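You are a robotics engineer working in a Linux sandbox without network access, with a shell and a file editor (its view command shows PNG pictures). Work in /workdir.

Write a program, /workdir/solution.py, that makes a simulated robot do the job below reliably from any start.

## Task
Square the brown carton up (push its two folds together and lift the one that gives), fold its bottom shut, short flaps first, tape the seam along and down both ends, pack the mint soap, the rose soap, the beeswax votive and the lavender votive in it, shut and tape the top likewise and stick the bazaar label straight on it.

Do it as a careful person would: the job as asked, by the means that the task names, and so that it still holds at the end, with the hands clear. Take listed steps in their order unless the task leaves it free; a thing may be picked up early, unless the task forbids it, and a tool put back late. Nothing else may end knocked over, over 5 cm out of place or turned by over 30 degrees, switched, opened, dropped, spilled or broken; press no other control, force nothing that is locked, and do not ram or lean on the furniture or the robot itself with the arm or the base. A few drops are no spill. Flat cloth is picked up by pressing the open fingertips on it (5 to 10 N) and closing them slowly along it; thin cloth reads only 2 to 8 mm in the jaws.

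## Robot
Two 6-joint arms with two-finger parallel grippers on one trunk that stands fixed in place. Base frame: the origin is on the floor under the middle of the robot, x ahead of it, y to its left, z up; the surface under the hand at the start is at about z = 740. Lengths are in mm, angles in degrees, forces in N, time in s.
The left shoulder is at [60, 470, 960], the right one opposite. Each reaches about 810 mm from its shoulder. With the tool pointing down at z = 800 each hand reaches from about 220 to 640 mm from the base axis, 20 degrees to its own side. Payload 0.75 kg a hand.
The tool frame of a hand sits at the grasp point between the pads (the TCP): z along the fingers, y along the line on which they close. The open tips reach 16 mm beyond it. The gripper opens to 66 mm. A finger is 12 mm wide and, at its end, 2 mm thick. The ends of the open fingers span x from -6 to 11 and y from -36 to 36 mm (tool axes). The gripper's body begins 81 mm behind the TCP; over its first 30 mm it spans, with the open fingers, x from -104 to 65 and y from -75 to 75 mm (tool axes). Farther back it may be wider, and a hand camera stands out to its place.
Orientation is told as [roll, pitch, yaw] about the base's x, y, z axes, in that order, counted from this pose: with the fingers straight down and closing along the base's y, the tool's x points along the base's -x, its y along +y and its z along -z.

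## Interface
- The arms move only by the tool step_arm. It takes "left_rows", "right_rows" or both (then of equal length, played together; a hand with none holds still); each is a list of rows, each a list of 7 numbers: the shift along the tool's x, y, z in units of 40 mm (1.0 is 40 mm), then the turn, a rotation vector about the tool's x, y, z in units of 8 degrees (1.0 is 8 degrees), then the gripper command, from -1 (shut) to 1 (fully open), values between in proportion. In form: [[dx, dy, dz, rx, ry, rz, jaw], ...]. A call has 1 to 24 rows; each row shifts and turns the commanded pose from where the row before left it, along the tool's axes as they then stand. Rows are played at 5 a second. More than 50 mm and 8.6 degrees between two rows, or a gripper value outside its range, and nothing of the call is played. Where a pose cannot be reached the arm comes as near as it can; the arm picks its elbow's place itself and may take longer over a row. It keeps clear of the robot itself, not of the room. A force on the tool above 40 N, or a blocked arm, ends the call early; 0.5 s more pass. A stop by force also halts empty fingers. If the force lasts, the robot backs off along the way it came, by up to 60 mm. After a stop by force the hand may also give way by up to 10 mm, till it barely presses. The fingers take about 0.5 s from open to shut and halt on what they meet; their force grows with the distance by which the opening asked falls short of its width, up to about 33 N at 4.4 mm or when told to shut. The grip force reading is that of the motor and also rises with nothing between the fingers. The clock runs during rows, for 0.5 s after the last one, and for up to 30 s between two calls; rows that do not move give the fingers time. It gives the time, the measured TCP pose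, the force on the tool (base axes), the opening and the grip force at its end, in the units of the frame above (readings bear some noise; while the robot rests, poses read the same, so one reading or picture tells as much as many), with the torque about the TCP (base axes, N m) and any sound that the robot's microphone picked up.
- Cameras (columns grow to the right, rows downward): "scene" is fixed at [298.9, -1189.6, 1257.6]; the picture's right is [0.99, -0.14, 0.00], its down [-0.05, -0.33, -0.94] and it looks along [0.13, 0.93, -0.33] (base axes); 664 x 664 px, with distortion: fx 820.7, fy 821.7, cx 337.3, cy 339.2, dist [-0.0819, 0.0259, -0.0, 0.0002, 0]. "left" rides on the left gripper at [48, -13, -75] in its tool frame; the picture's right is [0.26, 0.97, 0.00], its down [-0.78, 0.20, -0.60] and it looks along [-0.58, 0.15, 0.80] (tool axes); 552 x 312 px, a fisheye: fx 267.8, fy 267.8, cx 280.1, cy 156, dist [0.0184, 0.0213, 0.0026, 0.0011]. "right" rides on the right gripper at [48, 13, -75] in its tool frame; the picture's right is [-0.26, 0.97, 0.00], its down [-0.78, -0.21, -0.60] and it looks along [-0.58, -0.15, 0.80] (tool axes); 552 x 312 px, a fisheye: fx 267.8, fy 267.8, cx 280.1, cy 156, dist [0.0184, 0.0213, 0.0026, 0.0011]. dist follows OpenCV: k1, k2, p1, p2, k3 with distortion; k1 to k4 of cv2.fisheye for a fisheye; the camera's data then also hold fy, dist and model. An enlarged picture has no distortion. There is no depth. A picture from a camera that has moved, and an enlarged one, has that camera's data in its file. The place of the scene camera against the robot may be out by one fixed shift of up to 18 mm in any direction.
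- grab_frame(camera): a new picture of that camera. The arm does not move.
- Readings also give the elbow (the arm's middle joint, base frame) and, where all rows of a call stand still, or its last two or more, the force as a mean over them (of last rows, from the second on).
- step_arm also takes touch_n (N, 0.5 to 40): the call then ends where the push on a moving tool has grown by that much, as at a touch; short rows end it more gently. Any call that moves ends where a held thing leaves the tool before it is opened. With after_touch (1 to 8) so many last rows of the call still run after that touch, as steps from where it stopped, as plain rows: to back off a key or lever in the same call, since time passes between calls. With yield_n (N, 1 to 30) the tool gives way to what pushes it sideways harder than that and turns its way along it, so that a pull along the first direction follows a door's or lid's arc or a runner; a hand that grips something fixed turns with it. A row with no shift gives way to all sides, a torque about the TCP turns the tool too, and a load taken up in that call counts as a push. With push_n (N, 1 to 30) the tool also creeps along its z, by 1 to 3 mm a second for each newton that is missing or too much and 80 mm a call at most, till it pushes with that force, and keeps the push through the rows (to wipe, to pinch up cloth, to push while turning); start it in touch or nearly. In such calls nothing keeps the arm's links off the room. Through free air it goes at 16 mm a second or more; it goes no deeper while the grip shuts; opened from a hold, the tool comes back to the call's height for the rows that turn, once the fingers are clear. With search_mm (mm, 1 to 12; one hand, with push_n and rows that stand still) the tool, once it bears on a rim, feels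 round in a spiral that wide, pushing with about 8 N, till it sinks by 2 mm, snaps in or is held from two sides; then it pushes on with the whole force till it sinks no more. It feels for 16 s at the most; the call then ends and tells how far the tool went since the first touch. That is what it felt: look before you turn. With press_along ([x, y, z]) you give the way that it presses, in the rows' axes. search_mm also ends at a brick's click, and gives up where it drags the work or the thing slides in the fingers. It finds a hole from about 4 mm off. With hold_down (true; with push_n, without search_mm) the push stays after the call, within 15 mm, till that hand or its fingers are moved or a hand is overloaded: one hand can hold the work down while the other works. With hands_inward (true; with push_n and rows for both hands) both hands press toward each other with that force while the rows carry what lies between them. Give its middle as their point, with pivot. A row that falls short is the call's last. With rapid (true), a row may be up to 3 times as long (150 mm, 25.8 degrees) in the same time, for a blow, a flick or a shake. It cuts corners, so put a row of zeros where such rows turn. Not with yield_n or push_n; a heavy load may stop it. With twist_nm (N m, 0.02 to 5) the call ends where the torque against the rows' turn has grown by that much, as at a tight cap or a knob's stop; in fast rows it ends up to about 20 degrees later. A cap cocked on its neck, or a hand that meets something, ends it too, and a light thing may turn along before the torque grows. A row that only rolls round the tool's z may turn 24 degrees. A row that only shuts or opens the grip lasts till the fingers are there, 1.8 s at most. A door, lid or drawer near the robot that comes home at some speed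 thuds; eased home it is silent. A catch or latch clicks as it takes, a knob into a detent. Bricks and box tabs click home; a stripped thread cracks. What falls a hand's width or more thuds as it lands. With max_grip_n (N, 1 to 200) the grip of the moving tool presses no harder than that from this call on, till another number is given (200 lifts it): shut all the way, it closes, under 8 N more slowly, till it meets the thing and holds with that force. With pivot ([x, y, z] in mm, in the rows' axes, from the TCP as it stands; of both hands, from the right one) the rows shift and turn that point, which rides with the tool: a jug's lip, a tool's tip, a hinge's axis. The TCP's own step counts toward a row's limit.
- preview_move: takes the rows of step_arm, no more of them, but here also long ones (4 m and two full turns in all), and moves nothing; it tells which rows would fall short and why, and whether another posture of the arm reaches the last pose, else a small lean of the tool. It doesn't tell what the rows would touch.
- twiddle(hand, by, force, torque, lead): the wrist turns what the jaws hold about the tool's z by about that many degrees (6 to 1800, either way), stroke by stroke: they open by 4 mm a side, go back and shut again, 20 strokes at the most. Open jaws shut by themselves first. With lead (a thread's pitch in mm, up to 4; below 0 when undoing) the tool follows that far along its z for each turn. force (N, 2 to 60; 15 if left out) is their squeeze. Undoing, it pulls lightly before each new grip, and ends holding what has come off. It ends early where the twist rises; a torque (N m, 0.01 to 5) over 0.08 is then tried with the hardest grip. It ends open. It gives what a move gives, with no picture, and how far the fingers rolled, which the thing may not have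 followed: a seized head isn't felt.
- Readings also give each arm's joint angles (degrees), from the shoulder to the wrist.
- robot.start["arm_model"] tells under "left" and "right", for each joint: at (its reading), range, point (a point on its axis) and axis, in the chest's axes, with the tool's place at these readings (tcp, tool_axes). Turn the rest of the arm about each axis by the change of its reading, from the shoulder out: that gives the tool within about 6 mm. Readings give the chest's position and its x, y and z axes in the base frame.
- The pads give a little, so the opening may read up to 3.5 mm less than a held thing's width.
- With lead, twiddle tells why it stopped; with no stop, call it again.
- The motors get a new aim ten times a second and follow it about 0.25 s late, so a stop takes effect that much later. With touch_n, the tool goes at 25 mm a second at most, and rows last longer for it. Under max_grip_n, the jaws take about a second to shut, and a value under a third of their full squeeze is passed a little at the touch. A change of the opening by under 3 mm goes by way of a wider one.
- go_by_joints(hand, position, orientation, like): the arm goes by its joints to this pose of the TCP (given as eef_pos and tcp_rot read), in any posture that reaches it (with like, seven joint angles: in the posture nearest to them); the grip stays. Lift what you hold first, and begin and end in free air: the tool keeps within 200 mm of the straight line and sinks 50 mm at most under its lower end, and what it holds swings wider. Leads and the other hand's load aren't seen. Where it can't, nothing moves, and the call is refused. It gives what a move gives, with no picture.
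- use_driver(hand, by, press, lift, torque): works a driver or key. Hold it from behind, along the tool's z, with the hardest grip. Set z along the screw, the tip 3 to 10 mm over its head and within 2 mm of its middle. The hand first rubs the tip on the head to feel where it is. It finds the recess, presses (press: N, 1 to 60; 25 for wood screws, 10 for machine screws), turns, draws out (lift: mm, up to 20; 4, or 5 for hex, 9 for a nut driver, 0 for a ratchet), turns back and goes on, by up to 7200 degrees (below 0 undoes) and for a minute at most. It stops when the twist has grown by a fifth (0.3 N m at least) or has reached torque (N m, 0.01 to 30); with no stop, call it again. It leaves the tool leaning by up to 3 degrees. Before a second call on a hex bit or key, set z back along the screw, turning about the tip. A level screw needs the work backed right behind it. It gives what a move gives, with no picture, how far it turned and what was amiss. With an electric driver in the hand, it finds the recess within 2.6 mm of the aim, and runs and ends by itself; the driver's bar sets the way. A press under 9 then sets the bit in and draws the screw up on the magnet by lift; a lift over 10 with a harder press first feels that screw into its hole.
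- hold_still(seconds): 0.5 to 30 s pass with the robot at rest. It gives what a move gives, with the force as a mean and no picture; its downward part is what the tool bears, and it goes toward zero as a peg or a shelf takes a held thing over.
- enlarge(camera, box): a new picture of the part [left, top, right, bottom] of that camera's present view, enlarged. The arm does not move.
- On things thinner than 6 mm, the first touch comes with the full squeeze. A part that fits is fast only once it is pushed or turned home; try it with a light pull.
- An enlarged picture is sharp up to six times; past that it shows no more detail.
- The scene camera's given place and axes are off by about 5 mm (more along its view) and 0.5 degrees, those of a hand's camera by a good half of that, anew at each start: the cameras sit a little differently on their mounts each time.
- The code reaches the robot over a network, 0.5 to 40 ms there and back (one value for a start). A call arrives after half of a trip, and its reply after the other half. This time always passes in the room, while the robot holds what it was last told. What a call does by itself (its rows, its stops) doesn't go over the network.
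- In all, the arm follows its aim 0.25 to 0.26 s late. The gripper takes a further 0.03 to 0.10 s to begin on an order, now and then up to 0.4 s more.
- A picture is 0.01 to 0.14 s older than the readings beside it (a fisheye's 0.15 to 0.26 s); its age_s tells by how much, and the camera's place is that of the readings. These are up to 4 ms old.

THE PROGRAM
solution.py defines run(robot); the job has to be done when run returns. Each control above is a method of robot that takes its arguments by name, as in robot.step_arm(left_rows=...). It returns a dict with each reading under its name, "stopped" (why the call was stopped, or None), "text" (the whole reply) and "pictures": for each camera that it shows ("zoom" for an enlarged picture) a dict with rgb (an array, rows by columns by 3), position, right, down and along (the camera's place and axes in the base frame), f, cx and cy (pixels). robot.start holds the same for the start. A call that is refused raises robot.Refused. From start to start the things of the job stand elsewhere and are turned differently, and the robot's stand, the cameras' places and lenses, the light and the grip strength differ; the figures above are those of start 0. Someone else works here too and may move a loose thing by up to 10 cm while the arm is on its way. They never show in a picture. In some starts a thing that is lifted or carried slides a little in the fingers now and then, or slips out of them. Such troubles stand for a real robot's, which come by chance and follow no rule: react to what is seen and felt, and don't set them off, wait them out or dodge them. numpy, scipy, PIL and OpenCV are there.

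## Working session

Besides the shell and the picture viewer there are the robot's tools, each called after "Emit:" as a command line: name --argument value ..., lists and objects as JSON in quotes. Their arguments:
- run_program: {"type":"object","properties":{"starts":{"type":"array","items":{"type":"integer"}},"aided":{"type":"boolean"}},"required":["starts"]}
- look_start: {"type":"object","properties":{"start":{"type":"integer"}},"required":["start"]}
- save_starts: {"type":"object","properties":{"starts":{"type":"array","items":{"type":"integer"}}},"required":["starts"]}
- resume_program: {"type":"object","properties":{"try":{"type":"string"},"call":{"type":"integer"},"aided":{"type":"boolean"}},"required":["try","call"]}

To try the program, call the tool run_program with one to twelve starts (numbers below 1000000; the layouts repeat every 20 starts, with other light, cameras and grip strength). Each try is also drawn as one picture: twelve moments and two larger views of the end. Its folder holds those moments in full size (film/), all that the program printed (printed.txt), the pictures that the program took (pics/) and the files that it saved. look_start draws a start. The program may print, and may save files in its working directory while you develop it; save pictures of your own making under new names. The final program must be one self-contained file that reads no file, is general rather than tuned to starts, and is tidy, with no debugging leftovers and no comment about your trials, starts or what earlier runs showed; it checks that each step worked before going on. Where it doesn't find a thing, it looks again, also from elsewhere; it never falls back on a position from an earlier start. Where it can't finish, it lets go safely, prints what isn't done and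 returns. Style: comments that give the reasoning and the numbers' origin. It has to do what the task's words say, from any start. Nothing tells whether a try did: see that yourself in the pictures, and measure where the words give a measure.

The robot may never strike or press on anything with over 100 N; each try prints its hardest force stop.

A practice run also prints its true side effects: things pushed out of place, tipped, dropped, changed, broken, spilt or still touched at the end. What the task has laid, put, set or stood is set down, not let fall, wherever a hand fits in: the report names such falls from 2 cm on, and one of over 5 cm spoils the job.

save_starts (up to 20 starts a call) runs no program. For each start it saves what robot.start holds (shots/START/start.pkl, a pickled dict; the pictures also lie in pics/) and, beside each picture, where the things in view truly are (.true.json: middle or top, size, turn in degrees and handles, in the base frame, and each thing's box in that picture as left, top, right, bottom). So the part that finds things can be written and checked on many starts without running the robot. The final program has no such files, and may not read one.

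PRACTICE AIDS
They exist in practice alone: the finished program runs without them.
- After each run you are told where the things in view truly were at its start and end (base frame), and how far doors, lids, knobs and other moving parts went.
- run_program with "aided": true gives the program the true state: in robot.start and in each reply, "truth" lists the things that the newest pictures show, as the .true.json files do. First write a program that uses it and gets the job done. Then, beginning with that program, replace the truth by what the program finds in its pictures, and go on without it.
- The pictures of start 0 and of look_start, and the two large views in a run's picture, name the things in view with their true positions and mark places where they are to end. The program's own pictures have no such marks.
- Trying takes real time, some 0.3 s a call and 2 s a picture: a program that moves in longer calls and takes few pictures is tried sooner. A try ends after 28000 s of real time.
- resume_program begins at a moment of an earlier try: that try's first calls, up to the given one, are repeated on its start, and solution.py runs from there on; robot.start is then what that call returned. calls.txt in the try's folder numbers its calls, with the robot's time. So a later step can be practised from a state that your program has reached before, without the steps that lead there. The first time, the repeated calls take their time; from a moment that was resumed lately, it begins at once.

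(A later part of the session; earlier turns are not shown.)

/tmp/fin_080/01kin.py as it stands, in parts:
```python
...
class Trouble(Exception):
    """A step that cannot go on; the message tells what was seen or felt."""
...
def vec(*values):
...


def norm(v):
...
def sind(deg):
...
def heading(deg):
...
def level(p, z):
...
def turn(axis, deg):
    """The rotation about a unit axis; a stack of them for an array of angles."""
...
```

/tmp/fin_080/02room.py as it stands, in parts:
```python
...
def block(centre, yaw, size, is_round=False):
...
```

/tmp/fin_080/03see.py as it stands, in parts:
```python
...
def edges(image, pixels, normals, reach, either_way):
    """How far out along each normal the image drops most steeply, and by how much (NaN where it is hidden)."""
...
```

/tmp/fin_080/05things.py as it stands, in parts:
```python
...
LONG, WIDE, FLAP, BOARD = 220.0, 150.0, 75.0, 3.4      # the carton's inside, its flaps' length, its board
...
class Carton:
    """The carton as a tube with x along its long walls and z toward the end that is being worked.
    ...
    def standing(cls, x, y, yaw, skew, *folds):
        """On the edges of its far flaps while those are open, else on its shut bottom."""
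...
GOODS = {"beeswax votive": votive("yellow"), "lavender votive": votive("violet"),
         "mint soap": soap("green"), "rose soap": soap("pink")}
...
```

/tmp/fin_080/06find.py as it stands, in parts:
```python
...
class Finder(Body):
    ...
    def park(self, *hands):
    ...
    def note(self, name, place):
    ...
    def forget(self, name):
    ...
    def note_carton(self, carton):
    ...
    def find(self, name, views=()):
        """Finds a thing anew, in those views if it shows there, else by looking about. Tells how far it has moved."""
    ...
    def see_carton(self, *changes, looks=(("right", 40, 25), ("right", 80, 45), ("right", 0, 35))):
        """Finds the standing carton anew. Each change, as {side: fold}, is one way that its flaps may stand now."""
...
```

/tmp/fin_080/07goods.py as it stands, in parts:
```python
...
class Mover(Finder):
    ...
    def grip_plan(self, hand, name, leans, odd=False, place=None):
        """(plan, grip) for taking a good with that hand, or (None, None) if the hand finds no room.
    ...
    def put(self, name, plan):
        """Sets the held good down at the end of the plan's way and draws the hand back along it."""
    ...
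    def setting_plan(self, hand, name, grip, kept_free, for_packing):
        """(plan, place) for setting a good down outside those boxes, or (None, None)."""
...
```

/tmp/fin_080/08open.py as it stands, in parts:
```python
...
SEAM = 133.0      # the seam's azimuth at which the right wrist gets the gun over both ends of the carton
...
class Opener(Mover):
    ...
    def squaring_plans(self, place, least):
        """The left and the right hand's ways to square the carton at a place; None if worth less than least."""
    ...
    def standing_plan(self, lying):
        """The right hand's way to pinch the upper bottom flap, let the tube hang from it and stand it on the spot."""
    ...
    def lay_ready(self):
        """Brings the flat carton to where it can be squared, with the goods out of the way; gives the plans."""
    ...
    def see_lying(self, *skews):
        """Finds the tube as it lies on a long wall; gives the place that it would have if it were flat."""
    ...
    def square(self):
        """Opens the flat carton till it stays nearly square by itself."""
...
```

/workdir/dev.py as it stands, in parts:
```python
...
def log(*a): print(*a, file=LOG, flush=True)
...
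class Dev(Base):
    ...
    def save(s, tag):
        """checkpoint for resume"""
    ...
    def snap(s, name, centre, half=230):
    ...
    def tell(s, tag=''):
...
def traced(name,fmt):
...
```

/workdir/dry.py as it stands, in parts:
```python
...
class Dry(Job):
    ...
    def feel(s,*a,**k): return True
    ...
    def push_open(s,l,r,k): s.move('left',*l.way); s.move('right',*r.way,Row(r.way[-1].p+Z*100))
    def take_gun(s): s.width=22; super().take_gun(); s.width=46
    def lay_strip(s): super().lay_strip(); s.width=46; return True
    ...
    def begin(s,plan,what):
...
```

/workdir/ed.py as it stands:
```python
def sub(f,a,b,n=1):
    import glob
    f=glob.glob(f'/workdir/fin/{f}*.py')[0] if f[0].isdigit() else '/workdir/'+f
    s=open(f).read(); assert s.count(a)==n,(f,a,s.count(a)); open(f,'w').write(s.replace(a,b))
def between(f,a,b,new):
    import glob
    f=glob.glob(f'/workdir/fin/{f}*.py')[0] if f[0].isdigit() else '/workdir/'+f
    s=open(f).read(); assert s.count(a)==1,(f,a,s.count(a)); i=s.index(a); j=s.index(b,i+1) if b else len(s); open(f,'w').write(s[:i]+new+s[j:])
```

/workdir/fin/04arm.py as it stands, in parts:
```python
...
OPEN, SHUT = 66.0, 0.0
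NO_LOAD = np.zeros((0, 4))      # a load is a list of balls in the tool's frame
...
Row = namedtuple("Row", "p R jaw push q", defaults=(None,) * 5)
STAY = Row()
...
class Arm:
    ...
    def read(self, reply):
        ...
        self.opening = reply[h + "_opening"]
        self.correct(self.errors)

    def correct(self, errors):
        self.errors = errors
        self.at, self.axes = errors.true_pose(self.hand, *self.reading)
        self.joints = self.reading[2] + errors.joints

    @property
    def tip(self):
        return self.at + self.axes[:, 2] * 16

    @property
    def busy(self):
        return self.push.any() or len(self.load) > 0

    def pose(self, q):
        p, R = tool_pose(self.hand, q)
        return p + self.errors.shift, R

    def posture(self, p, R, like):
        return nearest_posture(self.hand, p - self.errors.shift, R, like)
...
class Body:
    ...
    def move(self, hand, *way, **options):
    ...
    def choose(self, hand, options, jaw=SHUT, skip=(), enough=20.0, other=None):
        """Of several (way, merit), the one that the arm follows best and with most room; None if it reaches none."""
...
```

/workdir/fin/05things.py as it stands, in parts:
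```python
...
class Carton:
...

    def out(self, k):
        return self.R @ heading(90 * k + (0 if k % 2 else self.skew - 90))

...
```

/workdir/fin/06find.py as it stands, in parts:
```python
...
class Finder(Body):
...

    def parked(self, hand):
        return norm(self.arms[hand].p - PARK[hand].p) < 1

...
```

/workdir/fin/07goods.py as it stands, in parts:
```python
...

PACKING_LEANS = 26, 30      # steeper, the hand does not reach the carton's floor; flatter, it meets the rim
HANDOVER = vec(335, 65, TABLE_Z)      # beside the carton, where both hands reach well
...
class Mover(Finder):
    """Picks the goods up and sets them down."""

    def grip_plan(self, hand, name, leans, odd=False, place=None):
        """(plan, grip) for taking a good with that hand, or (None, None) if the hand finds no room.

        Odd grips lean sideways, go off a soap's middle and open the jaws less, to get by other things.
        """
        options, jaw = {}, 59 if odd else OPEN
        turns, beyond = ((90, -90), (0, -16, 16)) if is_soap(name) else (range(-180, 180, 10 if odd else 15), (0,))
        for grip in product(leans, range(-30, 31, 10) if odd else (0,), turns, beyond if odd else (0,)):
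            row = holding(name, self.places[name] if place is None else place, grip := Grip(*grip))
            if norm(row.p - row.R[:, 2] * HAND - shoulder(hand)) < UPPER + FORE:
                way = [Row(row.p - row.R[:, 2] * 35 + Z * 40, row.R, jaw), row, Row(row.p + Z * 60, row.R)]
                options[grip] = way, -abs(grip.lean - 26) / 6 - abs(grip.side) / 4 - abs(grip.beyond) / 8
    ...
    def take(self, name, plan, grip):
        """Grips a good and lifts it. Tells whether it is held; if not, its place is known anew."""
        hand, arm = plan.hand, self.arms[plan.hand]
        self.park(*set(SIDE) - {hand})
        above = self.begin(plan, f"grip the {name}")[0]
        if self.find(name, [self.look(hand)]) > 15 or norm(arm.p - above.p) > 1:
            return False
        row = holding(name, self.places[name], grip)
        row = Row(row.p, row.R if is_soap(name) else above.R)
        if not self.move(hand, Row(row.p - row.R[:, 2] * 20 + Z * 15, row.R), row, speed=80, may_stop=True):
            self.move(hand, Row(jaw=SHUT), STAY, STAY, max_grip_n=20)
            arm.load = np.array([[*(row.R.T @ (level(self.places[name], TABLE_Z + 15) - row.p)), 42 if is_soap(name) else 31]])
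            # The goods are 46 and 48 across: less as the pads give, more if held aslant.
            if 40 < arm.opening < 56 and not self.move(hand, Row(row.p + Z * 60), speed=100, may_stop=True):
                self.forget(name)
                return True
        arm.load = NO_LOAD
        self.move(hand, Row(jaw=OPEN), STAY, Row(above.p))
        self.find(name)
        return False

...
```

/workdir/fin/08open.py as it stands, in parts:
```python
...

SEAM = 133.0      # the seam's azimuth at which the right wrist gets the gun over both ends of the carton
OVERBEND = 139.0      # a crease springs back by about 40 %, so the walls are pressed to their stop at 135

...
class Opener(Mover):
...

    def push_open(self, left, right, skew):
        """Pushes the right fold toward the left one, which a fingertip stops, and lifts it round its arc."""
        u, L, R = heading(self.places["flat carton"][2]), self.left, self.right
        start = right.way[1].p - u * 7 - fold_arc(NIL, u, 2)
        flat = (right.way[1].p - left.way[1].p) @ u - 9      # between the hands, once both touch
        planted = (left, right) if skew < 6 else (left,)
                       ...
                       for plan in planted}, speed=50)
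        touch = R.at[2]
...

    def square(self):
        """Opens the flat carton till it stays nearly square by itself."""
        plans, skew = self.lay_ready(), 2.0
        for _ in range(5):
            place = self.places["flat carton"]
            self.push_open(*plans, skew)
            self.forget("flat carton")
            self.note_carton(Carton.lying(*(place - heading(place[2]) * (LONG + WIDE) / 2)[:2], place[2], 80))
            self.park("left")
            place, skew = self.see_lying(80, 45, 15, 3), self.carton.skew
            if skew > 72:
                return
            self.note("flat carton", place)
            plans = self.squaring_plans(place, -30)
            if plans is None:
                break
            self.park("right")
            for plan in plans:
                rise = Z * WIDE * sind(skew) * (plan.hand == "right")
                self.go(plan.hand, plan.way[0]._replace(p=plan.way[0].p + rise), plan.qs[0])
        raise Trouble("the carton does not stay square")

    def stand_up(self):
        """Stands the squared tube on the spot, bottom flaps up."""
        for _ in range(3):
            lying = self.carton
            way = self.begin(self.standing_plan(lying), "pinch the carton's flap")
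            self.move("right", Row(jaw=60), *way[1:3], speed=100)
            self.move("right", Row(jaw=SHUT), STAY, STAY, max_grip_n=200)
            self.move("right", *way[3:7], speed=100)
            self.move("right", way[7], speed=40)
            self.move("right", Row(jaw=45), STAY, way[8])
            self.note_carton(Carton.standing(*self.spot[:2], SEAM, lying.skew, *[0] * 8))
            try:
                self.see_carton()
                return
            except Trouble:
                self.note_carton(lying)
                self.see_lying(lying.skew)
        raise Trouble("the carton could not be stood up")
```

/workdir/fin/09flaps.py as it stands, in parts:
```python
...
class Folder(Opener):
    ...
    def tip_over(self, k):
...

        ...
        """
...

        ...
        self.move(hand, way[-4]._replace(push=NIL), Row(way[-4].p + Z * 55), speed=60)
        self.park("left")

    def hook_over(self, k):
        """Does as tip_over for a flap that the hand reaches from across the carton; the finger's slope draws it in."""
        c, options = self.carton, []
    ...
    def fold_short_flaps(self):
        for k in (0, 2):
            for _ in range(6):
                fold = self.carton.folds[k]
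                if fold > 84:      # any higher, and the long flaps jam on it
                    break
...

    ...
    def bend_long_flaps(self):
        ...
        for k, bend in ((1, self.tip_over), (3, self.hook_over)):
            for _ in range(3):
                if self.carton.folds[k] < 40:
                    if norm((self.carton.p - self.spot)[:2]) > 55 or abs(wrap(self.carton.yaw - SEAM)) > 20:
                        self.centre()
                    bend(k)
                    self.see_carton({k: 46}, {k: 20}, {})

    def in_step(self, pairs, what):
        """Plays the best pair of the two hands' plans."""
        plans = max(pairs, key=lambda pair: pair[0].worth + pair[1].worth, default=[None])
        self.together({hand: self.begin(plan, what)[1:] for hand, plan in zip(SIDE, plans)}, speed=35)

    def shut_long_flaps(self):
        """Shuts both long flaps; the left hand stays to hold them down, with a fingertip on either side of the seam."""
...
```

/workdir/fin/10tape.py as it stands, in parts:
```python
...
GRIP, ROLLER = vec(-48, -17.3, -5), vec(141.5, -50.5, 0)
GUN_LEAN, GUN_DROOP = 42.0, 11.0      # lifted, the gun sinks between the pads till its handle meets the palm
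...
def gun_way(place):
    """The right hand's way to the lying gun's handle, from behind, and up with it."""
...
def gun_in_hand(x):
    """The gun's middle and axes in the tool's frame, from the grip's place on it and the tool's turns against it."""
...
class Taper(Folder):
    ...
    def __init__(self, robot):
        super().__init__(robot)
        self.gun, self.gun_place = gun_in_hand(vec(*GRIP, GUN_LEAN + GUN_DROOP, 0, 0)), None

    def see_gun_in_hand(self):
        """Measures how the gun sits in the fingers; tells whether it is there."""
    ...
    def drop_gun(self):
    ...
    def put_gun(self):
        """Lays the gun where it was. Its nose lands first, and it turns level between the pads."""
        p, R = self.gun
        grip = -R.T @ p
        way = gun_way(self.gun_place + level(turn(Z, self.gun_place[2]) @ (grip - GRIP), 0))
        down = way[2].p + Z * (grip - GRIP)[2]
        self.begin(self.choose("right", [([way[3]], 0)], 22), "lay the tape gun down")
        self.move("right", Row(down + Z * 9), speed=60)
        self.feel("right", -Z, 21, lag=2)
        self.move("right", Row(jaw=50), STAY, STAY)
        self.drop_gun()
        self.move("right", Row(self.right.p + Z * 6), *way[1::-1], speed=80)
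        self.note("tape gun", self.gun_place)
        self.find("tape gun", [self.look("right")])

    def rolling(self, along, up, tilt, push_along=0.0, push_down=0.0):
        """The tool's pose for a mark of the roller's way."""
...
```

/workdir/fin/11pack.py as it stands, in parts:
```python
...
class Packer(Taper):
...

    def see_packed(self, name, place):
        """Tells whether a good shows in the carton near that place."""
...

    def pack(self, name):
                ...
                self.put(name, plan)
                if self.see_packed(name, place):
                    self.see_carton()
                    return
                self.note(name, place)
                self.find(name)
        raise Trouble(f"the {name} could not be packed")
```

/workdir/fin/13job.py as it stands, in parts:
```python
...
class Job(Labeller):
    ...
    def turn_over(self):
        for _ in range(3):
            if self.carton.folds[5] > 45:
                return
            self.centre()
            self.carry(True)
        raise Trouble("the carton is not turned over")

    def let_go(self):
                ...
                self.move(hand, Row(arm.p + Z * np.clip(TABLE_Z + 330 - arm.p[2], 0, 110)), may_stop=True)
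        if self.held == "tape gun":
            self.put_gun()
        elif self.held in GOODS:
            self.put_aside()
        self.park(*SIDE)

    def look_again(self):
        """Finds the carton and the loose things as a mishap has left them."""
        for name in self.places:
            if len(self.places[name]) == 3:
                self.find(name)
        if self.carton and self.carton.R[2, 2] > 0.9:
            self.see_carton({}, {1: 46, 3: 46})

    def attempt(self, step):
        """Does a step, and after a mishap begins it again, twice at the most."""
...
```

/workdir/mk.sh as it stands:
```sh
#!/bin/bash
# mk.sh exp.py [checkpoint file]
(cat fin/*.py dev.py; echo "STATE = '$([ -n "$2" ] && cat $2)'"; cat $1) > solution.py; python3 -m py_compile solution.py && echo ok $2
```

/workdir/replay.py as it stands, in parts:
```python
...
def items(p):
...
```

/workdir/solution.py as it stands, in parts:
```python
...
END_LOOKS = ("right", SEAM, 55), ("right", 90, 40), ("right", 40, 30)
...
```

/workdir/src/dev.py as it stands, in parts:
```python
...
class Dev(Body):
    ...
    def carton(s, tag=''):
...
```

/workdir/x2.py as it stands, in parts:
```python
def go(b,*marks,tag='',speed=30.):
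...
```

```bash
cd /workdir && cat fin/03see.py && cat dry.py | head -80
```

```text
# ---------------------------------------------------------------- pictures

# Hue, saturation and the play in hue of each colour, once the table's grey is made neutral.
COLOURS = {"card": (34, 0.43, 15), "green": (130, 0.26, 35), "pink": (338, 0.24, 24), "yellow": (48, 0.68, 14),
           "violet": (270, 0.30, 28), "red": (2, 0.62, 14), "tape": (30, 0.72, 9)}


def ramp(x, low, high):
    return np.clip((x - low) / (high - low), 0, 1)


class View:
    """A hand camera's fisheye picture: turns points of the base frame into pixels, and pixels into colours."""

    def __init__(self, picture, hand, read_p, read_R, read_q):
        self.hand, self.read = hand, (read_p, read_R, read_q)
        u, _, vt = np.linalg.svd(np.column_stack([picture["right"], picture["down"], picture["along"]]))
        self.p, self.R = vec(*picture["position"]), u @ vt
        self.mount = read_R.T @ (self.p - read_p), read_R.T @ self.R
        self.f, self.c = vec(picture["f"], picture["fy"]), vec(picture["cx"], picture["cy"])
        self.k = picture["dist"]
        self.rgb = np.ascontiguousarray(picture["rgb"])
        # The nearly grey parts, mostly the table, tell the colour cast and the exposure.
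        some = self.rgb[::4, ::4].reshape(-1, 3).astype(np.float32)
        some = some[(some.max(1) > 90) & (some.max(1) < 245) & (some.min(1) > 0.85 * some.max(1))]
        grey = np.median(some, 0) if len(some) > 200 else np.float32([170, 170, 170])
        self.hsv = cv2.split(cv2.cvtColor(self.rgb / grey, cv2.COLOR_RGB2HSV))
        self.blind = np.zeros(self.rgb.shape[:2], bool)
        self.maps = {}

    def corrected(self, errors):
        """The same picture, from where the camera truly was if its arm has those errors."""
        view = copy.copy(self)
        p, R = errors.true_pose(self.hand, *self.read)
        view.p, view.R = p + R @ (self.mount[0] + errors.camera), R @ from_rotvec(errors.tilt) @ self.mount[1]
        return view

    def pixels(self, points):
        c = (points - self.p) @ self.R
        r = np.maximum(norm(c[..., :2]), 1e-9)
        a = np.minimum(np.arctan2(r, c[..., 2]), 1.5)
        a = a * np.polyval([*self.k[::-1], 1], a * a)
        return c[..., :2] * (a / r)[..., None] * self.f + self.c

    def hide(self, centres, radii):
        """Marks the robot's own black parts, which lie within those balls, as telling nothing."""
        cover = np.zeros(self.blind.shape, np.uint8)
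        for pixel, distance, radius in zip(self.pixels(centres), norm(centres - self.p), radii + 9):
            if distance > radius:
                cv2.circle(cover, pixel.astype(int), int(self.f[0] * math.asin(radius / distance)), 1, -1)
        _, s, v = self.hsv
        black = cover & ((v < 0.22) | (v < 0.62) & (s < 0.27))
        self.blind |= cv2.dilate(black, np.ones((3, 3))) > 0

    def colour(self, name):
        """How well each pixel matches a colour, from 0 to 1; NaN where the robot is in the way."""
        if name not in self.maps:
            h, s, v = self.hsv
            if name == "black":
                match = ramp(v, 0.85, 0.5) * ramp(s, 0.45, 0.3)
            elif name == "white":
                match = ramp(v, 0.6, 1.35) * ramp(s, 0.3, 0.15)
            elif name == "shade":      # no match, but the brightness, in which a step of 8 % makes an edge
                match = 2.5 * np.log(v + 0.05)
            elif name == "table":
                match = ramp(np.abs(v - 1), 0.45, 0.3) * ramp(s, 0.15, 0.09)
            else:
                hue, saturation, play = COLOURS[name]
                match = ramp(s / saturation, 0.25, 0.85) * np.exp(-(wrap(h - hue) / play) ** 4) * ramp(v, 0.12, 0.25)
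                if name in ("green", "pink"):
                    match = self.with_glare(match * ramp(s, 0.6, 0.5))
            self.maps[name] = np.where(self.blind, np.nan, match).astype(np.float32)
        return self.maps[name]

    def with_glare(self, match):
        """Glare bleaches a soap's top, which still belongs to the coloured sides that it adjoins."""
        glare = ((self.rgb.max(2) > 250) | (self.hsv[2] > 1.35)) & (self.hsv[1] < 0.22)
        count, labels, stats, _ = cv2.connectedComponentsWithStats(np.uint8(glare))
        border = np.bincount(labels[cv2.dilate(np.uint8(match > 0.5), np.ones((3, 3))) > 0], minlength=count)
        adjoins = (border > np.sqrt(stats[:, cv2.CC_STAT_AREA])) & (np.arange(count) > 0)
        return np.maximum(match, adjoins[labels])

    def sample(self, name, points):
        """That colour's match at a grid of points."""
        return sample(self.colour(name), self.pixels(points))


def sample(image, pixels):
    pixels = pixels.astype(np.float32)
    return cv2.remap(image, pixels[..., 0], pixels[..., 1], cv2.INTER_LINEAR, borderValue=math.nan)


# ---------------------------------------------------------------- fitting outlines to pictures

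SQUARE = np.array([(1, 1), (-1, 1), (-1, -1), (1, -1)], float)
CIRCLE = np.array([(cosd(a), sind(a)) for a in np.arange(0, 360, 22.5)]) * 1.01
Fit = namedtuple("Fit", "x share count doubt")


def faces(box):
    """A box's cross-section, and the normals and distances of its faces: the sides, then top and bottom."""
    corners = (CIRCLE if box.round else SQUARE) * box.half[:2]
    normals = np.cross(np.roll(corners, -1, 0) @ [X, Y] - corners @ [X, Y], Z)
    normals /= norm(normals)[:, None]
    return corners, np.vstack([normals, Z, -Z]), np.r_[(normals[:, :2] * corners).sum(1), box.half[2], box.half[2]]


def first_hit(boxes, eye, points):
    """Where the lines from the eye through the points first meet a box: 1 is at the point, inf is nowhere."""
    found = np.full(points.shape[:-1], np.inf)
    for box in boxes:
        _, normals, distances = faces(box)
        rate = (points - eye) @ box.R @ normals.T
        t = (distances - normals @ box.R.T @ (eye - box.p)) / np.where(np.abs(rate) < 1e-9, 1e-9, rate)
        enter, leave = np.where(rate < 0, t, 0).max(-1), np.where(rate > 0, t, np.inf).min(-1)
        found = np.where(enter < leave, np.minimum(found, enter), found)
    return found


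def placed(boxes, index, local):
    places, axes = np.array([box.p for box in boxes]), np.array([box.R for box in boxes])
    return places[index] + np.einsum("nij,nj->ni", axes[index], local)


def outline(view, boxes, screens=(), inner=False, pitch=6.0):
    """Points about pitch pixels apart on the outline of the boxes, where no screen hides it.

    With inner, they lie instead on the edges at which one box stands in front of another.
    Gives each point's box, its place in that box's frame, and the outward direction in the picture.
    """
    index, local, along = [np.zeros(0, int)], [np.zeros((0, 3))], [np.zeros((0, 3))]
    for i, box in enumerate(boxes):
        corners, normals, distances = faces(box)
        facing = normals @ box.R.T @ (view.p - box.p) > distances
        sides, step = facing[:-2], pitch * norm(view.p - box.p) / view.f[0]
        top, bottom = (corners @ [X, Y] + Z * z for z in (box.half[2], -box.half[2]))
        # An edge is on the outline where just one of its two faces is turned to the camera.
        seen = np.r_[sides != facing[-2], sides != facing[-1], sides != np.roll(sides, 1)]
        starts = np.vstack([top, bottom, bottom])[seen]
        runs = np.vstack([np.roll(top, -1, 0), np.roll(bottom, -1, 0), top])[seen] - starts
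        counts = (norm(runs) / step + 0.75).astype(int)
        edge = np.repeat(np.arange(len(runs)), counts)
        t = (np.arange(len(edge)) - (np.cumsum(counts) - counts)[edge] + 0.5) / counts[edge]
        index.append(np.full(len(edge), i))
        local.append(starts[edge] + runs[edge] * t[:, None])
        along.append(runs[edge] @ box.R.T)
    index, local, along = map(np.concatenate, (index, local, along))
    points = placed(boxes, index, local)
    sight = points - view.p
    out = np.cross(along, sight)      # one pixel outward
    out *= (np.sign((out * (points - placed(boxes, index, 0 * local))).sum(1))
            * norm(sight) / view.f[0] / np.maximum(norm(out), 1e-9))[:, None]
    beside = first_hit(boxes, view.p, points + out * vec(0.4, 3)[:, None, None])
    keep = (np.isfinite(beside) & (beside > 1 + 10 / norm(sight)) if inner else np.isinf(beside)).all(0)
    keep &= (first_hit(screens, view.p, points + out * vec(-3, 3)[:, None, None]) > 0.99).all(0)
    keep &= sight @ view.R[:, 2] > 0.3 * norm(sight)
    pixels = view.pixels(points)
    normal = (view.pixels(points + along / 100) - pixels)[:, ::-1] * (1, -1)
    normal *= (np.sign(((view.pixels(points + out) - pixels) * normal).sum(1)) / np.maximum(norm(normal), 1e-9))[:, None]
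    return index[keep], local[keep], normal[keep]


def edges(image, pixels, normals, reach, either_way):
    """How far out along each normal the image drops most steeply, and by how much (NaN where it is hidden)."""
    steps, n = np.arange(-reach - 3, reach + 4), 2 * reach + 1
    values = sample(image, pixels[:, None] + normals[:, None] * steps[:, None])
    drop = sum(w * (values[:, 3 - k:3 - k + n] - values[:, 3 + k:3 + k + n]) for k, w in ((1, 0.4), (2, 0.4), (3, 0.2)))
    hidden, drop = np.isnan(drop[:, reach]), np.nan_to_num(np.tanh(np.abs(drop)) if either_way else drop)
    best = np.argmax(drop * (1 - 0.5 * (steps[3:-3] / (reach + 1)) ** 2), 1).clip(1, n - 2)
    a, b, c = (drop[np.arange(len(drop)), best + k] for k in (-1, 0, 1))
    return best - reach + np.clip((c - a) / np.maximum(2 * (2 * b - a - c), 1e-6), -1, 1), np.where(hidden, np.nan, b)


def fit(model, guess, spread, reaches=(24, 24, 12, 12, 6, 6, 3, 3), start=None):
    """Moves the parameters till the model's outlines lie on the edges of their colours.

    model(parameters) lists (view, colour, boxes, screens); spread is how far each parameter may well lie from
    the guess. Each pass seeks edges within its reach in pixels. Also gives the share of the visible outline
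    that ends on an edge, the number of such points, and each parameter's standard error.
    """
    guess, spread = vec(*guess), vec(*spread)
    x = vec(*(guess if start is None else start))
    for reach in reaches:
        marks, visible = {}, 0
        for i, (view, colour, boxes, screens) in enumerate(model(x)):
            index, local, normal = outline(view, boxes, screens, colour == "shade")
            if len(index):
                pixels = view.pixels(placed(boxes, index, local))
                offset, drop = edges(view.colour(colour), pixels, normal, reach, colour == "shade")
                good = drop > 0.2
                visible += np.isfinite(drop).sum()
                if good.any():
                    marks[i] = [a[good] for a in (index, local, normal, (pixels * normal).sum(1) + offset, drop)]
        if not marks:
            return Fit(x, 0.0, 0, spread)

        def misses(parameters):
            parts = model(parameters)
            return np.concatenate([(parts[i][0].pixels(placed(parts[i][2], index, local)) * normal).sum(1) - goal
                                   for i, (index, local, normal, goal, _) in marks.items()])

        miss, strength = misses(x), ramp(np.concatenate([mark[4] for mark in marks.values()]), 0, 0.6)
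        slope = np.column_stack([(misses(x + nudge) - miss) * 50 for nudge in np.diag(spread / 50)])
        step = np.zeros(len(x))
        for scale in reach * vec(1, 0.6, 0.4, 0.3, 0.3):
            # Far misses count little; and as neighbours err together, each counts as good to half the reach.
            weight = strength / (1 + ((miss + slope @ step) / scale) ** 2) ** 2 / (reach / 2) ** 2
            firmness = slope.T @ (slope * weight[:, None]) + np.eye(len(x))
            step = -np.linalg.solve(firmness, slope.T @ (weight * miss) + (x - guess) / spread)
        x = x + step * spread
    count = int((np.abs(miss + slope @ step) < 1.5).sum())
    return Fit(x, min(1.0, count / max(visible, 1)), count, np.sqrt(np.diag(np.linalg.inv(firmness))) * spread)


CELL = 5.0      # the maps of the table, over all that the arms can reach, have cells this wide
CELLS = np.stack(np.meshgrid(np.arange(150, 850, CELL), np.arange(-800, 500, CELL), indexing="ij"), -1) @ [X, Y]


def chart(views, colour, z):
    """A map of where the views show a colour at height z, and of where they show anything."""
    total, seen = np.zeros((2, *CELLS.shape[:2]), np.float32)
    for view in views:
        match = view.sample(colour, CELLS + Z * z)
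        # Near, steep views count most.
        weight = np.isfinite(match) * ((view.p[2] - z) / norm(CELLS + Z * z - view.p) ** 2 * 300) ** 3
        total += weight * np.nan_to_num(match)
        seen += weight
    return total / (seen + 1e-3), seen / (seen + 1e-3)


def search(views, parts, yaws, near=None, within=150.0):
    """(score, x, y, yaw) where coloured parts, given about the origin, best match the table's maps.

    A part scores by how much more of its colour lies on it than in a 20 mm band round it.
    """
    span = CELL * np.arange(-50, 51)
    grid = np.stack(np.meshgrid(span, span, indexing="ij"), -1) @ [X, Y]
    heights = [np.mean([box.p[2] + np.abs(box.R[2]) @ box.half for box in boxes]) for _, boxes, _ in parts]
    maps = [chart(views, colour, z) for (colour, _, _), z in zip(parts, heights)]
    allowed = True if near is None else norm(CELLS - level(near, 0)) < within
    best = (-math.inf, 0.0, 0.0, 0.0)
    for yaw in yaws:
        score = 0.0
        for (_, boxes, _), (match, seen) in zip(parts, maps):
            gaps = np.min([box_gaps(box, grid + Z * box.p[2]) for box in moved(boxes, NIL, turn(Z, yaw))], 0)
            for sign, stencil in ((1, gaps < 1), (-1, (gaps > 5) & (gaps < 25))):
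                sums = [cv2.filter2D(a, -1, np.float32(stencil / stencil.sum()), borderType=cv2.BORDER_CONSTANT)
                        for a in (match, seen)]
                score = score + (sign * sums[0] - 0.3 * (1 - sums[1])) / len(parts)
        cell = np.unravel_index(np.argmax(np.where(allowed, score, -9)), score.shape)
        best = max(best, (float(score[cell]), *CELLS[cell][:2], float(yaw)))
    return best
"""kinematic dry run of the plans: python3 dry.py layouts..."""
exec(open('/workdir/flib.py').read())
st=pickle.load(open('/workdir/shots/0/start.pkl','rb'))
class M: start=st
LAY=pickle.load(open('/workdir/layouts.pkl','rb'))
class Dry(Job):
    rows=0; out=[]; width=46
    def play(s,rows,may_stop=False,**o):
        for h,some in rows.items():
            a=s.arms[h]; st=a.steps(some); a.played(st,a.encode(st)[1],None); a.at,a.axes,a.joints=a.p,a.R,a.q; a.opening=max(a.jaw,s.width if a.jaw<1 else 0)
        s.rows+=len(some)+2.5
    def look(s,h): return None
    def refit(s,n,v): s.note(n,s.places[n]); return True
    def feel(s,*a,**k): return True
    def fit_carton(s,views,make,guesses,spread): return Fit(guesses[0],1,100,np.zeros(12))
    def see_packed(s,n,p): s.note(n,np.r_[p,FLOOR]); return True
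    def push_open(s,l,r,k): s.move('left',*l.way); s.move('right',*r.way,Row(r.way[-1].p+Z*100))
    def take_gun(s): s.width=22; super().take_gun(); s.width=46
    def lay_strip(s): super().lay_strip(); s.width=46; return True
    def see_gun_in_hand(s):
        p,R=s.gun; s.right.load=np.column_stack([p+GUN_BALLS[:,:3]@R.T,GUN_BALLS[:,3]]); return True
    def roll(s,*m,**k):
        s.width=24 if m[-1][:2]==(90,-9) else 22; r=super().roll(*m,**k); return r+X*20*(m[-1][:2]==(-122,9))-Z*9*(m[-1][0]==124)
    def why(s,plan):
        g=s.room.gaps(plan.hand,plan.qs,s.arms[plan.hand].balls(plan.way[-1].jaw or 0),s.other(plan.hand)); z=plan.way[0].R
        return f' az{azimuth(z[:,2]):.0f} lean{np.degrees(np.arccos(-z[2,2])):.0f} x{z[2,0]:.1f} '+' '.join(f'{n[-7:]}={v.min():.0f}@{v.argmin()}/{len(v)}' for n,v in g.items() if v.min()<8)
    def begin(s,plan,what):
        if plan and (plan.gap<4 or plan.worth<-5 or V): s.out.append(f'{plan.hand[0]}:{what}:{plan.gap:.0f}/{plan.worth:.0f}'+(s.why(plan) if V else ''))
        if what.startswith('set the') and 'carton wall 0' not in s.room or what.startswith('set') and plan and plan.way[0].p[2]<900: s.out.append('MOVE '+what[8:12])
        return super().begin(plan,what)
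def setup(n):
    b=Dry(M); P,b.edges=LAY[n]; b.out=[]
    for k in P: b.note(k,P[k])
    for h in SIDE: a=b.arms[h]; a.q=a.posture(PARK[h].p,PARK[h].R,a.q); a.at,a.axes=a.p,a.R=a.pose(a.q); a.joints=a.q
    return b
V=os.environ.get('V')
if __name__=='__main__':
  for n in map(int,sys.argv[1:]):
    b=setup(n); t0=time.time()
    try:
        for what,step in b.steps()[1:]:
            t=time.time(); step()
            if time.time()-t>25: b.out.append(f'[{what} {time.time()-t:.0f}s]')
    except Trouble as e: b.out.append(f'TROUBLE {what}: {e}')
    print(n,f'{time.time()-t0:.0f}s sim {b.rows/5:.0f}',' | '.join(b.out),flush=True)
```

```bash
cd /workdir && cat > /tmp/e.py <<'EOF'
exec(open('/workdir/ed.py').read())
sub('07','''    """Picks the goods up and sets them down."""
''','''    """Picks the goods up and sets them down."""

    def __init__(self, robot):
        super().__init__(robot)
        self.held = None      # the good in the fingers, with its hand and its grip
''')
sub('07','''                self.forget(name)
                return True''','''                self.forget(name)
                self.held = name, hand, grip
                return True''')
sub('07','''        arm.load = NO_LOAD
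        self.move(plan.hand, *over[::-1], speed=90)
''','''        arm.load, self.held = NO_LOAD, None
        self.move(plan.hand, *over[::-1], speed=90)

    def put_aside(self):
        """Sets the held good on a free spot; one that has slipped out is noted as being below the hand."""
        name, hand, grip = self.held
        arm = self.arms[hand]
        place = level(arm.at, 0)
        if arm.opening > 40:
            plan, place = self.setting_plan(hand, name, grip._replace(side=0), [block(self.spot, SEAM, (LONG, WIDE, 1))], False)
            self.put(name, plan)
        arm.load, self.held = NO_LOAD, None
        self.note(name, place)
''')
sub('08','''SEAM = 133.0      # the seam's azimuth at which the right wrist gets the gun over both ends of the carton
''','')
sub('07','''PACKING_LEANS =''','''SEAM = 133.0      # the seam's azimuth at which the right wrist gets the gun over both ends of the carton
PACKING_LEANS =''')
sub('08','''    @property
    def spot(self):
        """Where both hands reach all round the carton, and far enough on the table to press on it."""
        return vec(max(400, self.edges[0] + 85), -195, 0)

''','')
sub('06','''    def parked(self, hand):''','''    @property
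    def spot(self):
        """Where both hands reach all round the carton, and far enough on the table to press on it."""
        return vec(max(400, self.edges[0] + 85), -195, 0)

    def parked(self, hand):''')
between('08','    def square(self):',None,'''    def square(self):
        """Opens the flat carton till it stays nearly square by itself."""
        for _ in range(6):
            if self.carton is None:
                plans, skew = self.lay_ready(), 2.0
            else:
                self.park("left")
                place, skew = self.see_lying(80, 45, 15, 3), self.carton.skew
                if skew > 72:
                    return
                self.note("flat carton", place)
                plans = self.squaring_plans(place, -30)
                if plans is None:
                    break
                self.park("right")
                for plan in plans:
                    rise = Z * WIDE * sind(skew) * (plan.hand == "right")
                    self.go(plan.hand, plan.way[0]._replace(p=plan.way[0].p + rise), plan.qs[0])
            place = self.places["flat carton"]
            self.forget("flat carton")
            self.note_carton(Carton.lying(*(place - heading(place[2]) * (LONG + WIDE) / 2)[:2], place[2], 80))
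            self.push_open(*plans, heading(place[2]), skew)
        raise Trouble("the carton does not stay square")

    def stand_up(self):
        """Stands the squared tube on the spot, bottom flaps up."""
        for _ in range(3):
            lying = self.carton
            if lying.stands:
                return
            way = self.begin(self.standing_plan(lying), "pinch the carton's flap")
            self.move("right", Row(jaw=60), *way[1:3], speed=100)
            self.move("right", Row(jaw=SHUT), STAY, STAY, max_grip_n=200)
            self.move("right", *way[3:7], speed=100)
            self.move("right", way[7], speed=40)
            self.move("right", Row(jaw=45), STAY, way[8])
            self.note_carton(Carton.standing(*self.spot[:2], SEAM, lying.skew, *[0] * 8))
            try:
                self.see_carton()
            except Trouble:
                self.note_carton(lying)
                self.see_lying(lying.skew)
        raise Trouble("the carton could not be stood up")
''')
sub('08','def push_open(self, left, right, skew):','def push_open(self, left, right, u, skew):')
sub('08','''        u, L, R = heading(self.places["flat carton"][2]), self.left, self.right
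''','''        L, R = self.left, self.right
''')
sub('05','''    def out(self, k):''','''    @property
    def stands(self):
        return self.R[2, 2] > 0.9

    def out(self, k):''')
sub('09','''        self.park("left")
        self.see_carton()

    def centre''','''        self.park("left")
        self.see_carton(*[{}, dict(enumerate(c.folds))][:1 + over])

    def centre''')
sub('10','''        self.gun, self.gun_place = gun_in_hand(vec(*GRIP, GUN_LEAN + GUN_DROOP, 0, 0)), None
''','''        self.gun, self.gun_place = gun_in_hand(vec(*GRIP, GUN_LEAN + GUN_DROOP, 0, 0)), None
        self.mark, self.taped = None, False      # where the roller is wanted; whether the upper seam is taped
''')
sub('10','''        p, R = self.gun
        grip = -R.T @ p
        way = gun_way(self.gun_place + level(turn(Z, self.gun_place[2]) @ (grip - GRIP), 0))
        down = way[2].p + Z * (grip - GRIP)[2]
        self.begin(self.choose("right", [([way[3]], 0)], 22), "lay the tape gun down")
        self.move("right", Row(down + Z * 9), speed=60)
        self.feel("right", -Z, 21, lag=2)
        self.move("right", Row(jaw=50), STAY, STAY)
        self.drop_gun()
        self.move("right", Row(self.right.p + Z * 6), *way[1::-1], speed=80)
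        self.note("tape gun", self.gun_place)
''','''        p, R = self.gun
        grip = -R.T @ p
        way = gun_way(self.gun_place + level(turn(Z, self.gun_place[2]) @ (grip - GRIP), 0))
        if self.right.opening > 10:      # else it has slipped out
            self.begin(self.choose("right", [([way[3]], 0)], 22), "lay the tape gun down")
            self.move("right", Row(way[2].p + Z * ((grip - GRIP)[2] + 9)), speed=60)
            self.feel("right", -Z, 21, lag=2)
            self.move("right", Row(jaw=50), STAY, STAY)
            self.drop_gun()
            self.move("right", Row(self.right.p + Z * 6), *way[1::-1], speed=80)
        else:
            self.drop_gun()
        self.note("tape gun", self.gun_place)
''')
sub('10','''        for _ in range(3):
            self.shut_long_flaps()
            self.take_gun()
            whole = self.lay_strip()
            self.put_gun()
            self.park("left")
            folds = self.see_carton({}, {1: 45, 3: 45}, looks=END_LOOKS).folds
            if whole and min(folds[1], folds[3]) > 78:
                return
        raise Trouble("the tape does not go on in one piece")
''','''        for _ in range(3):
            if not self.taped:
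                self.shut_long_flaps()
                self.take_gun()
                self.taped = self.lay_strip()
                self.put_gun()
            self.park("left")
            self.taped &= min(self.see_carton({}, {1: 45, 3: 45}, looks=END_LOOKS).folds[[1, 3]]) > 78
            if self.taped:
                return
        raise Trouble("the tape does not go on in one piece")
''')
sub('11','''        for _ in range(6):
            plan, grip = self.grip_plan("right", name, PACKING_LEANS)
''','''        for _ in range(7):
            if len(self.places[name]) > 3:      # it stands on the carton's floor
                self.see_carton()
                return
            plan, grip = self.grip_plan("right", name, PACKING_LEANS)
''')
sub('11','''                if self.see_packed(name, place):
                    self.see_carton()
                    return
                self.note(name, place)
                self.find(name)
''','''                self.note(name, place)
                if not self.see_packed(name, place):
                    self.find(name)
''')
sub('13','''            if self.carton.folds[5] > 45:
                return
''','''            if self.carton.folds[5] > 45:
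                self.taped = False
                return
''')
sub('13','''        if self.held == "tape gun":
            self.put_gun()
        elif self.held in GOODS:
            self.put_aside()
''','''        if self.held:
            self.put_aside()
        elif self.gun_place is not None and "tape gun" not in self.places:
            self.put_gun()
''')
sub('13','''        for name in self.places:
            if len(self.places[name]) == 3:
                self.find(name)
        if self.carton and self.carton.R[2, 2] > 0.9:
            self.see_carton({}, {1: 46, 3: 46})
''','''        if self.carton and self.carton.stands:
            self.see_carton({}, {1: 46, 3: 46})
        for name, place in list(self.places.items()):
            if len(place) == 3 and "unknown" not in self.room and not (name in GOODS and self.over_carton(place) and self.see_packed(name, place)):
                self.find(name)
''')
sub('11','''    def see_packed(self''','''    def over_carton(self, place):
        return self.carton is not None and self.carton.folds[5] > 45 and norm((place - self.carton.p)[:2]) < LONG * 0.7

    def see_packed(self''')
sub('dry.py',"def push_open(s,l,r,k)","def push_open(s,l,r,u,k)")
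EOF
python3 /tmp/e.py && cat > all.py <<'EOF'
@guarded
def run(b):
    steps=b.steps(); first=getattr(b,'done',0)
    for i,(what,step) in list(enumerate(steps))[first:]:
        def logged():
            try: step()
            except Trouble as e: log(f'[{b.n}] trouble in',what,':',e); raise
        b.stage=what; b.attempt(logged); b.done=i+1; b.__dict__.pop('gun_fit',None)
        if i in (1,3,4,6,10,11,12): b.tell(what)
        if i in (4,10,12,13): b.snap(what[-6:].replace(' ',''),b.carton.p+Z*20,200)
        b.save(str(i))
traced('lay_strip',lambda s,a,r:r)
traced('press_wall',lambda s,a,r:r)
for _n in ('tip_over','hook_over','crease_short','gather','carry'):
    def _w(name):
        f=getattr(Dev,name)
        def g(s,*a):
            log(f'  [{s.n}]',name,*a); return f(s,*a)
        setattr(Dev,name,g)
    _w(_n)
_roll=Dev.roll
def _r(s,*m,**k):
    h=len(s.heard); w=_roll(s,*m,**k); s.tr=getattr(s,'tr',[])+[(s.n,m[-1],w.round(),s.right.opening,s.heard[h:].strip())]; pickle.dump(s.tr,open('tape.pkl','wb')); return w
Dev.roll=_r
EOF
./mk.sh all.py && V=1 python3 dry.py 0 2>&1 | tr '|' '\n' | cut -c1-170
```

```text
ok
0 42s sim 974 l:reach the left fold:8/4 az-82 lean32 x-0.0 table=0@3/6  carton=3@4/6 
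 r:reach the right fold:12/11 az83 lean32 x-0.0 table=-0@3/19  carton=5@3/19 
 r:pinch the carton's flap:43/14 az-7 lean66 x-0.0  flap 1=-13@6/33 
 l:tip a flap over:2/-5 az-37 lean88 x1.0  flap 0=-15@9/14  flap 1=2@13/14 
 r:crease a short flap:7/4 az0 lean0 x0.0  wall 0=-12@9/11  flap 0=-12@9/11  flap 1=7@10/11 
 r:tip a flap over:13/8 az123 lean88 x-1.0  flap 2=-10@13/14 
 r:crease a short flap:7/4 az0 lean0 x0.0  wall 2=-12@9/11  flap 2=-12@9/11  flap 3=7@10/11 
 r:tip a flap over:18/4 az63 lean88 x-1.0  flap 1=-15@9/14 
 r:hook a flap over:19/5 az63 lean50 x-0.8  flap 1=-5@13/14  flap 3=-4@4/14 
 l:shut the long flaps:79/13 az-47 lean55 x0.8  flap 0=6@6/7  flap 1=-13@4/7  flap 3=-13@6/7 
 r:grip the tape gun:27/13 az22 lean42 x0.7 ape gun=-18@5/9 
 r:run the tape gun over the carton:97/19 az62 lean40 x-0.6  wall 0=-20@29/42  flap 0=-27@23/42  flap 1=-31@9/42  wall 2=-29@7/42  flap 2=-30@8/42  flap 3=-31@8/42 her ar
 r:lay the tape gun down:45/13 az22 lean42 x0.7  
 l:turn the carton over:28/12 az-77 lean72 x0.5  wall 0=-1@43/50  flap 0=1@9/50  wall 3=8@38/50  flap 3=6@38/50 
 r:turn the carton over:22/4 az100 lean60 x-0.5  flap 1=-3@10/50  wall 2=-7@8/50  flap 2=-3@9/50 
 l:spread the long flaps:17/2 az-40 lean40 x0.6  flap 3=-10@4/15 
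 r:spread the long flaps:38/14 az43 lean7 x-0.1  flap 1=-5@3/14 
 l:grip the mint soap:23/10 az170 lean28 x-0.5 nt soap=-18@3/7 
 l:set the mint soap down:23/9 az-105 lean28 x-0.5 table=-27@3/4 
 MOVE mint 
 r:grip the mint soap:23/11 az75 lean26 x-0.4 nt soap=-18@3/7 
 r:set the mint soap down:6/-9 az69 lean26 x-0.4 table=-20@7/8  wall 0=-29@7/8  wall 1=-11@7/8  flap 1=6@6/8  wall 3=-24@7/8 
 l:grip the rose soap:23/8 az78 lean15 x-0.3 table=8@3/7 se soap=-18@3/7 
 l:set the rose soap down:23/9 az-105 lean15 x-0.3 table=-27@3/4 
 MOVE rose 
 r:grip the rose soap:23/11 az75 lean26 x-0.4 se soap=-18@3/7 
 r:set the rose soap down:6/1 az-111 lean26 x-0.4 table=-20@7/8  wall 1=-24@7/8  wall 2=-29@7/8  wall 3=-11@7/8  flap 3=6@6/8 nt soap=0@7/8 
 l:grip the beeswax votive:29/11 az-86 lean28 x-0.5  votive=-22@3/7 
 l:set the beeswax votive down:29/9 az-105 lean28 x-0.5 table=-16@3/4 
 MOVE bees 
 r:grip the beeswax votive:28/11 az90 lean26 x-0.4  votive=-22@3/7 
 r:set the beeswax votive down:3/-13 az18 lean26 x-0.4 table=-9@7/8  wall 2=-18@7/8  wall 3=-13@7/8  flap 3=-3@4/8 se soap=2@7/8 
 l:grip the lavender votive:10/3 az3 lean31 x-0.4  votive=-22@3/7 
 l:set the lavender votive down:29/9 az-105 lean24 x-0.4 table=-15@3/4 
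 MOVE lave 
 r:grip the lavender votive:25/11 az85 lean26 x-0.4  votive=-22@3/7 
 r:set the lavender votive down:3/-1 az-162 lean26 x-0.4 table=-9@7/8  wall 0=-18@7/8  wall 1=-13@7/8  flap 1=-3@4/8 nt soap=2@7/8 
 l:tip a flap over:19/8 az-37 lean88 x1.0  flap 0=-10@13/14 
 r:crease a short flap:20/16 az53 lean10 x-0.2  wall 0=-12@9/11  flap 0=-15@9/11 
 r:tip a flap over:13/3 az123 lean88 x-1.0  flap 2=-15@9/14 
 r:crease a short flap:20/14 az-127 lean10 x-0.2  wall 2=-12@9/11  flap 2=-15@9/11 
 l:push the long flaps upright:116/3 az-102 lean60 x-0.9  flap 3=-12@6/13 
 r:push the long flaps upright:26/16 az28 lean60 x0.9  flap 1=-10@6/13 
 r:tip a flap over:18/6 az53 lean88 x1.0  flap 1=-13@10/13 
 r:hook a flap over:22/3 az13 lean50 x0.8  flap 1=-4@13/14  flap 3=-5@5/14 
 l:shut the long flaps:64/14 az-57 lean45 x0.7  flap 0=7@6/7  flap 1=-13@6/7  flap 3=-15@6/7 
 r:grip the tape gun:27/13 az22 lean42 x0.7 ape gun=-18@5/9 
 r:run the tape gun over the carton:41/19 az62 lean40 x-0.6  wall 0=-20@30/42  flap 0=-27@23/42  flap 1=-31@8/42  wall 2=-29@7/42  flap 2=-30@8/42  flap 3=-31@9/42 her ar
 r:lay the tape gun down:45/13 az22 lean42 x0.7  
 l:lay the label on:50/8 az-36 lean70 x0.1  flap 0=-38@7/11  flap 1=-19@6/11  flap 2=-41@5/11  wall 3=4@8/11  flap 3=-46@4/11 nt soap=-5@8/11 se soap=-8@6/11  votive=-20@
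 r:rub the label down:48/19 az133 lean15 x-0.3  flap 1=-0@4/6  flap 2=4@5/6  flap 3=-1@4/6
```

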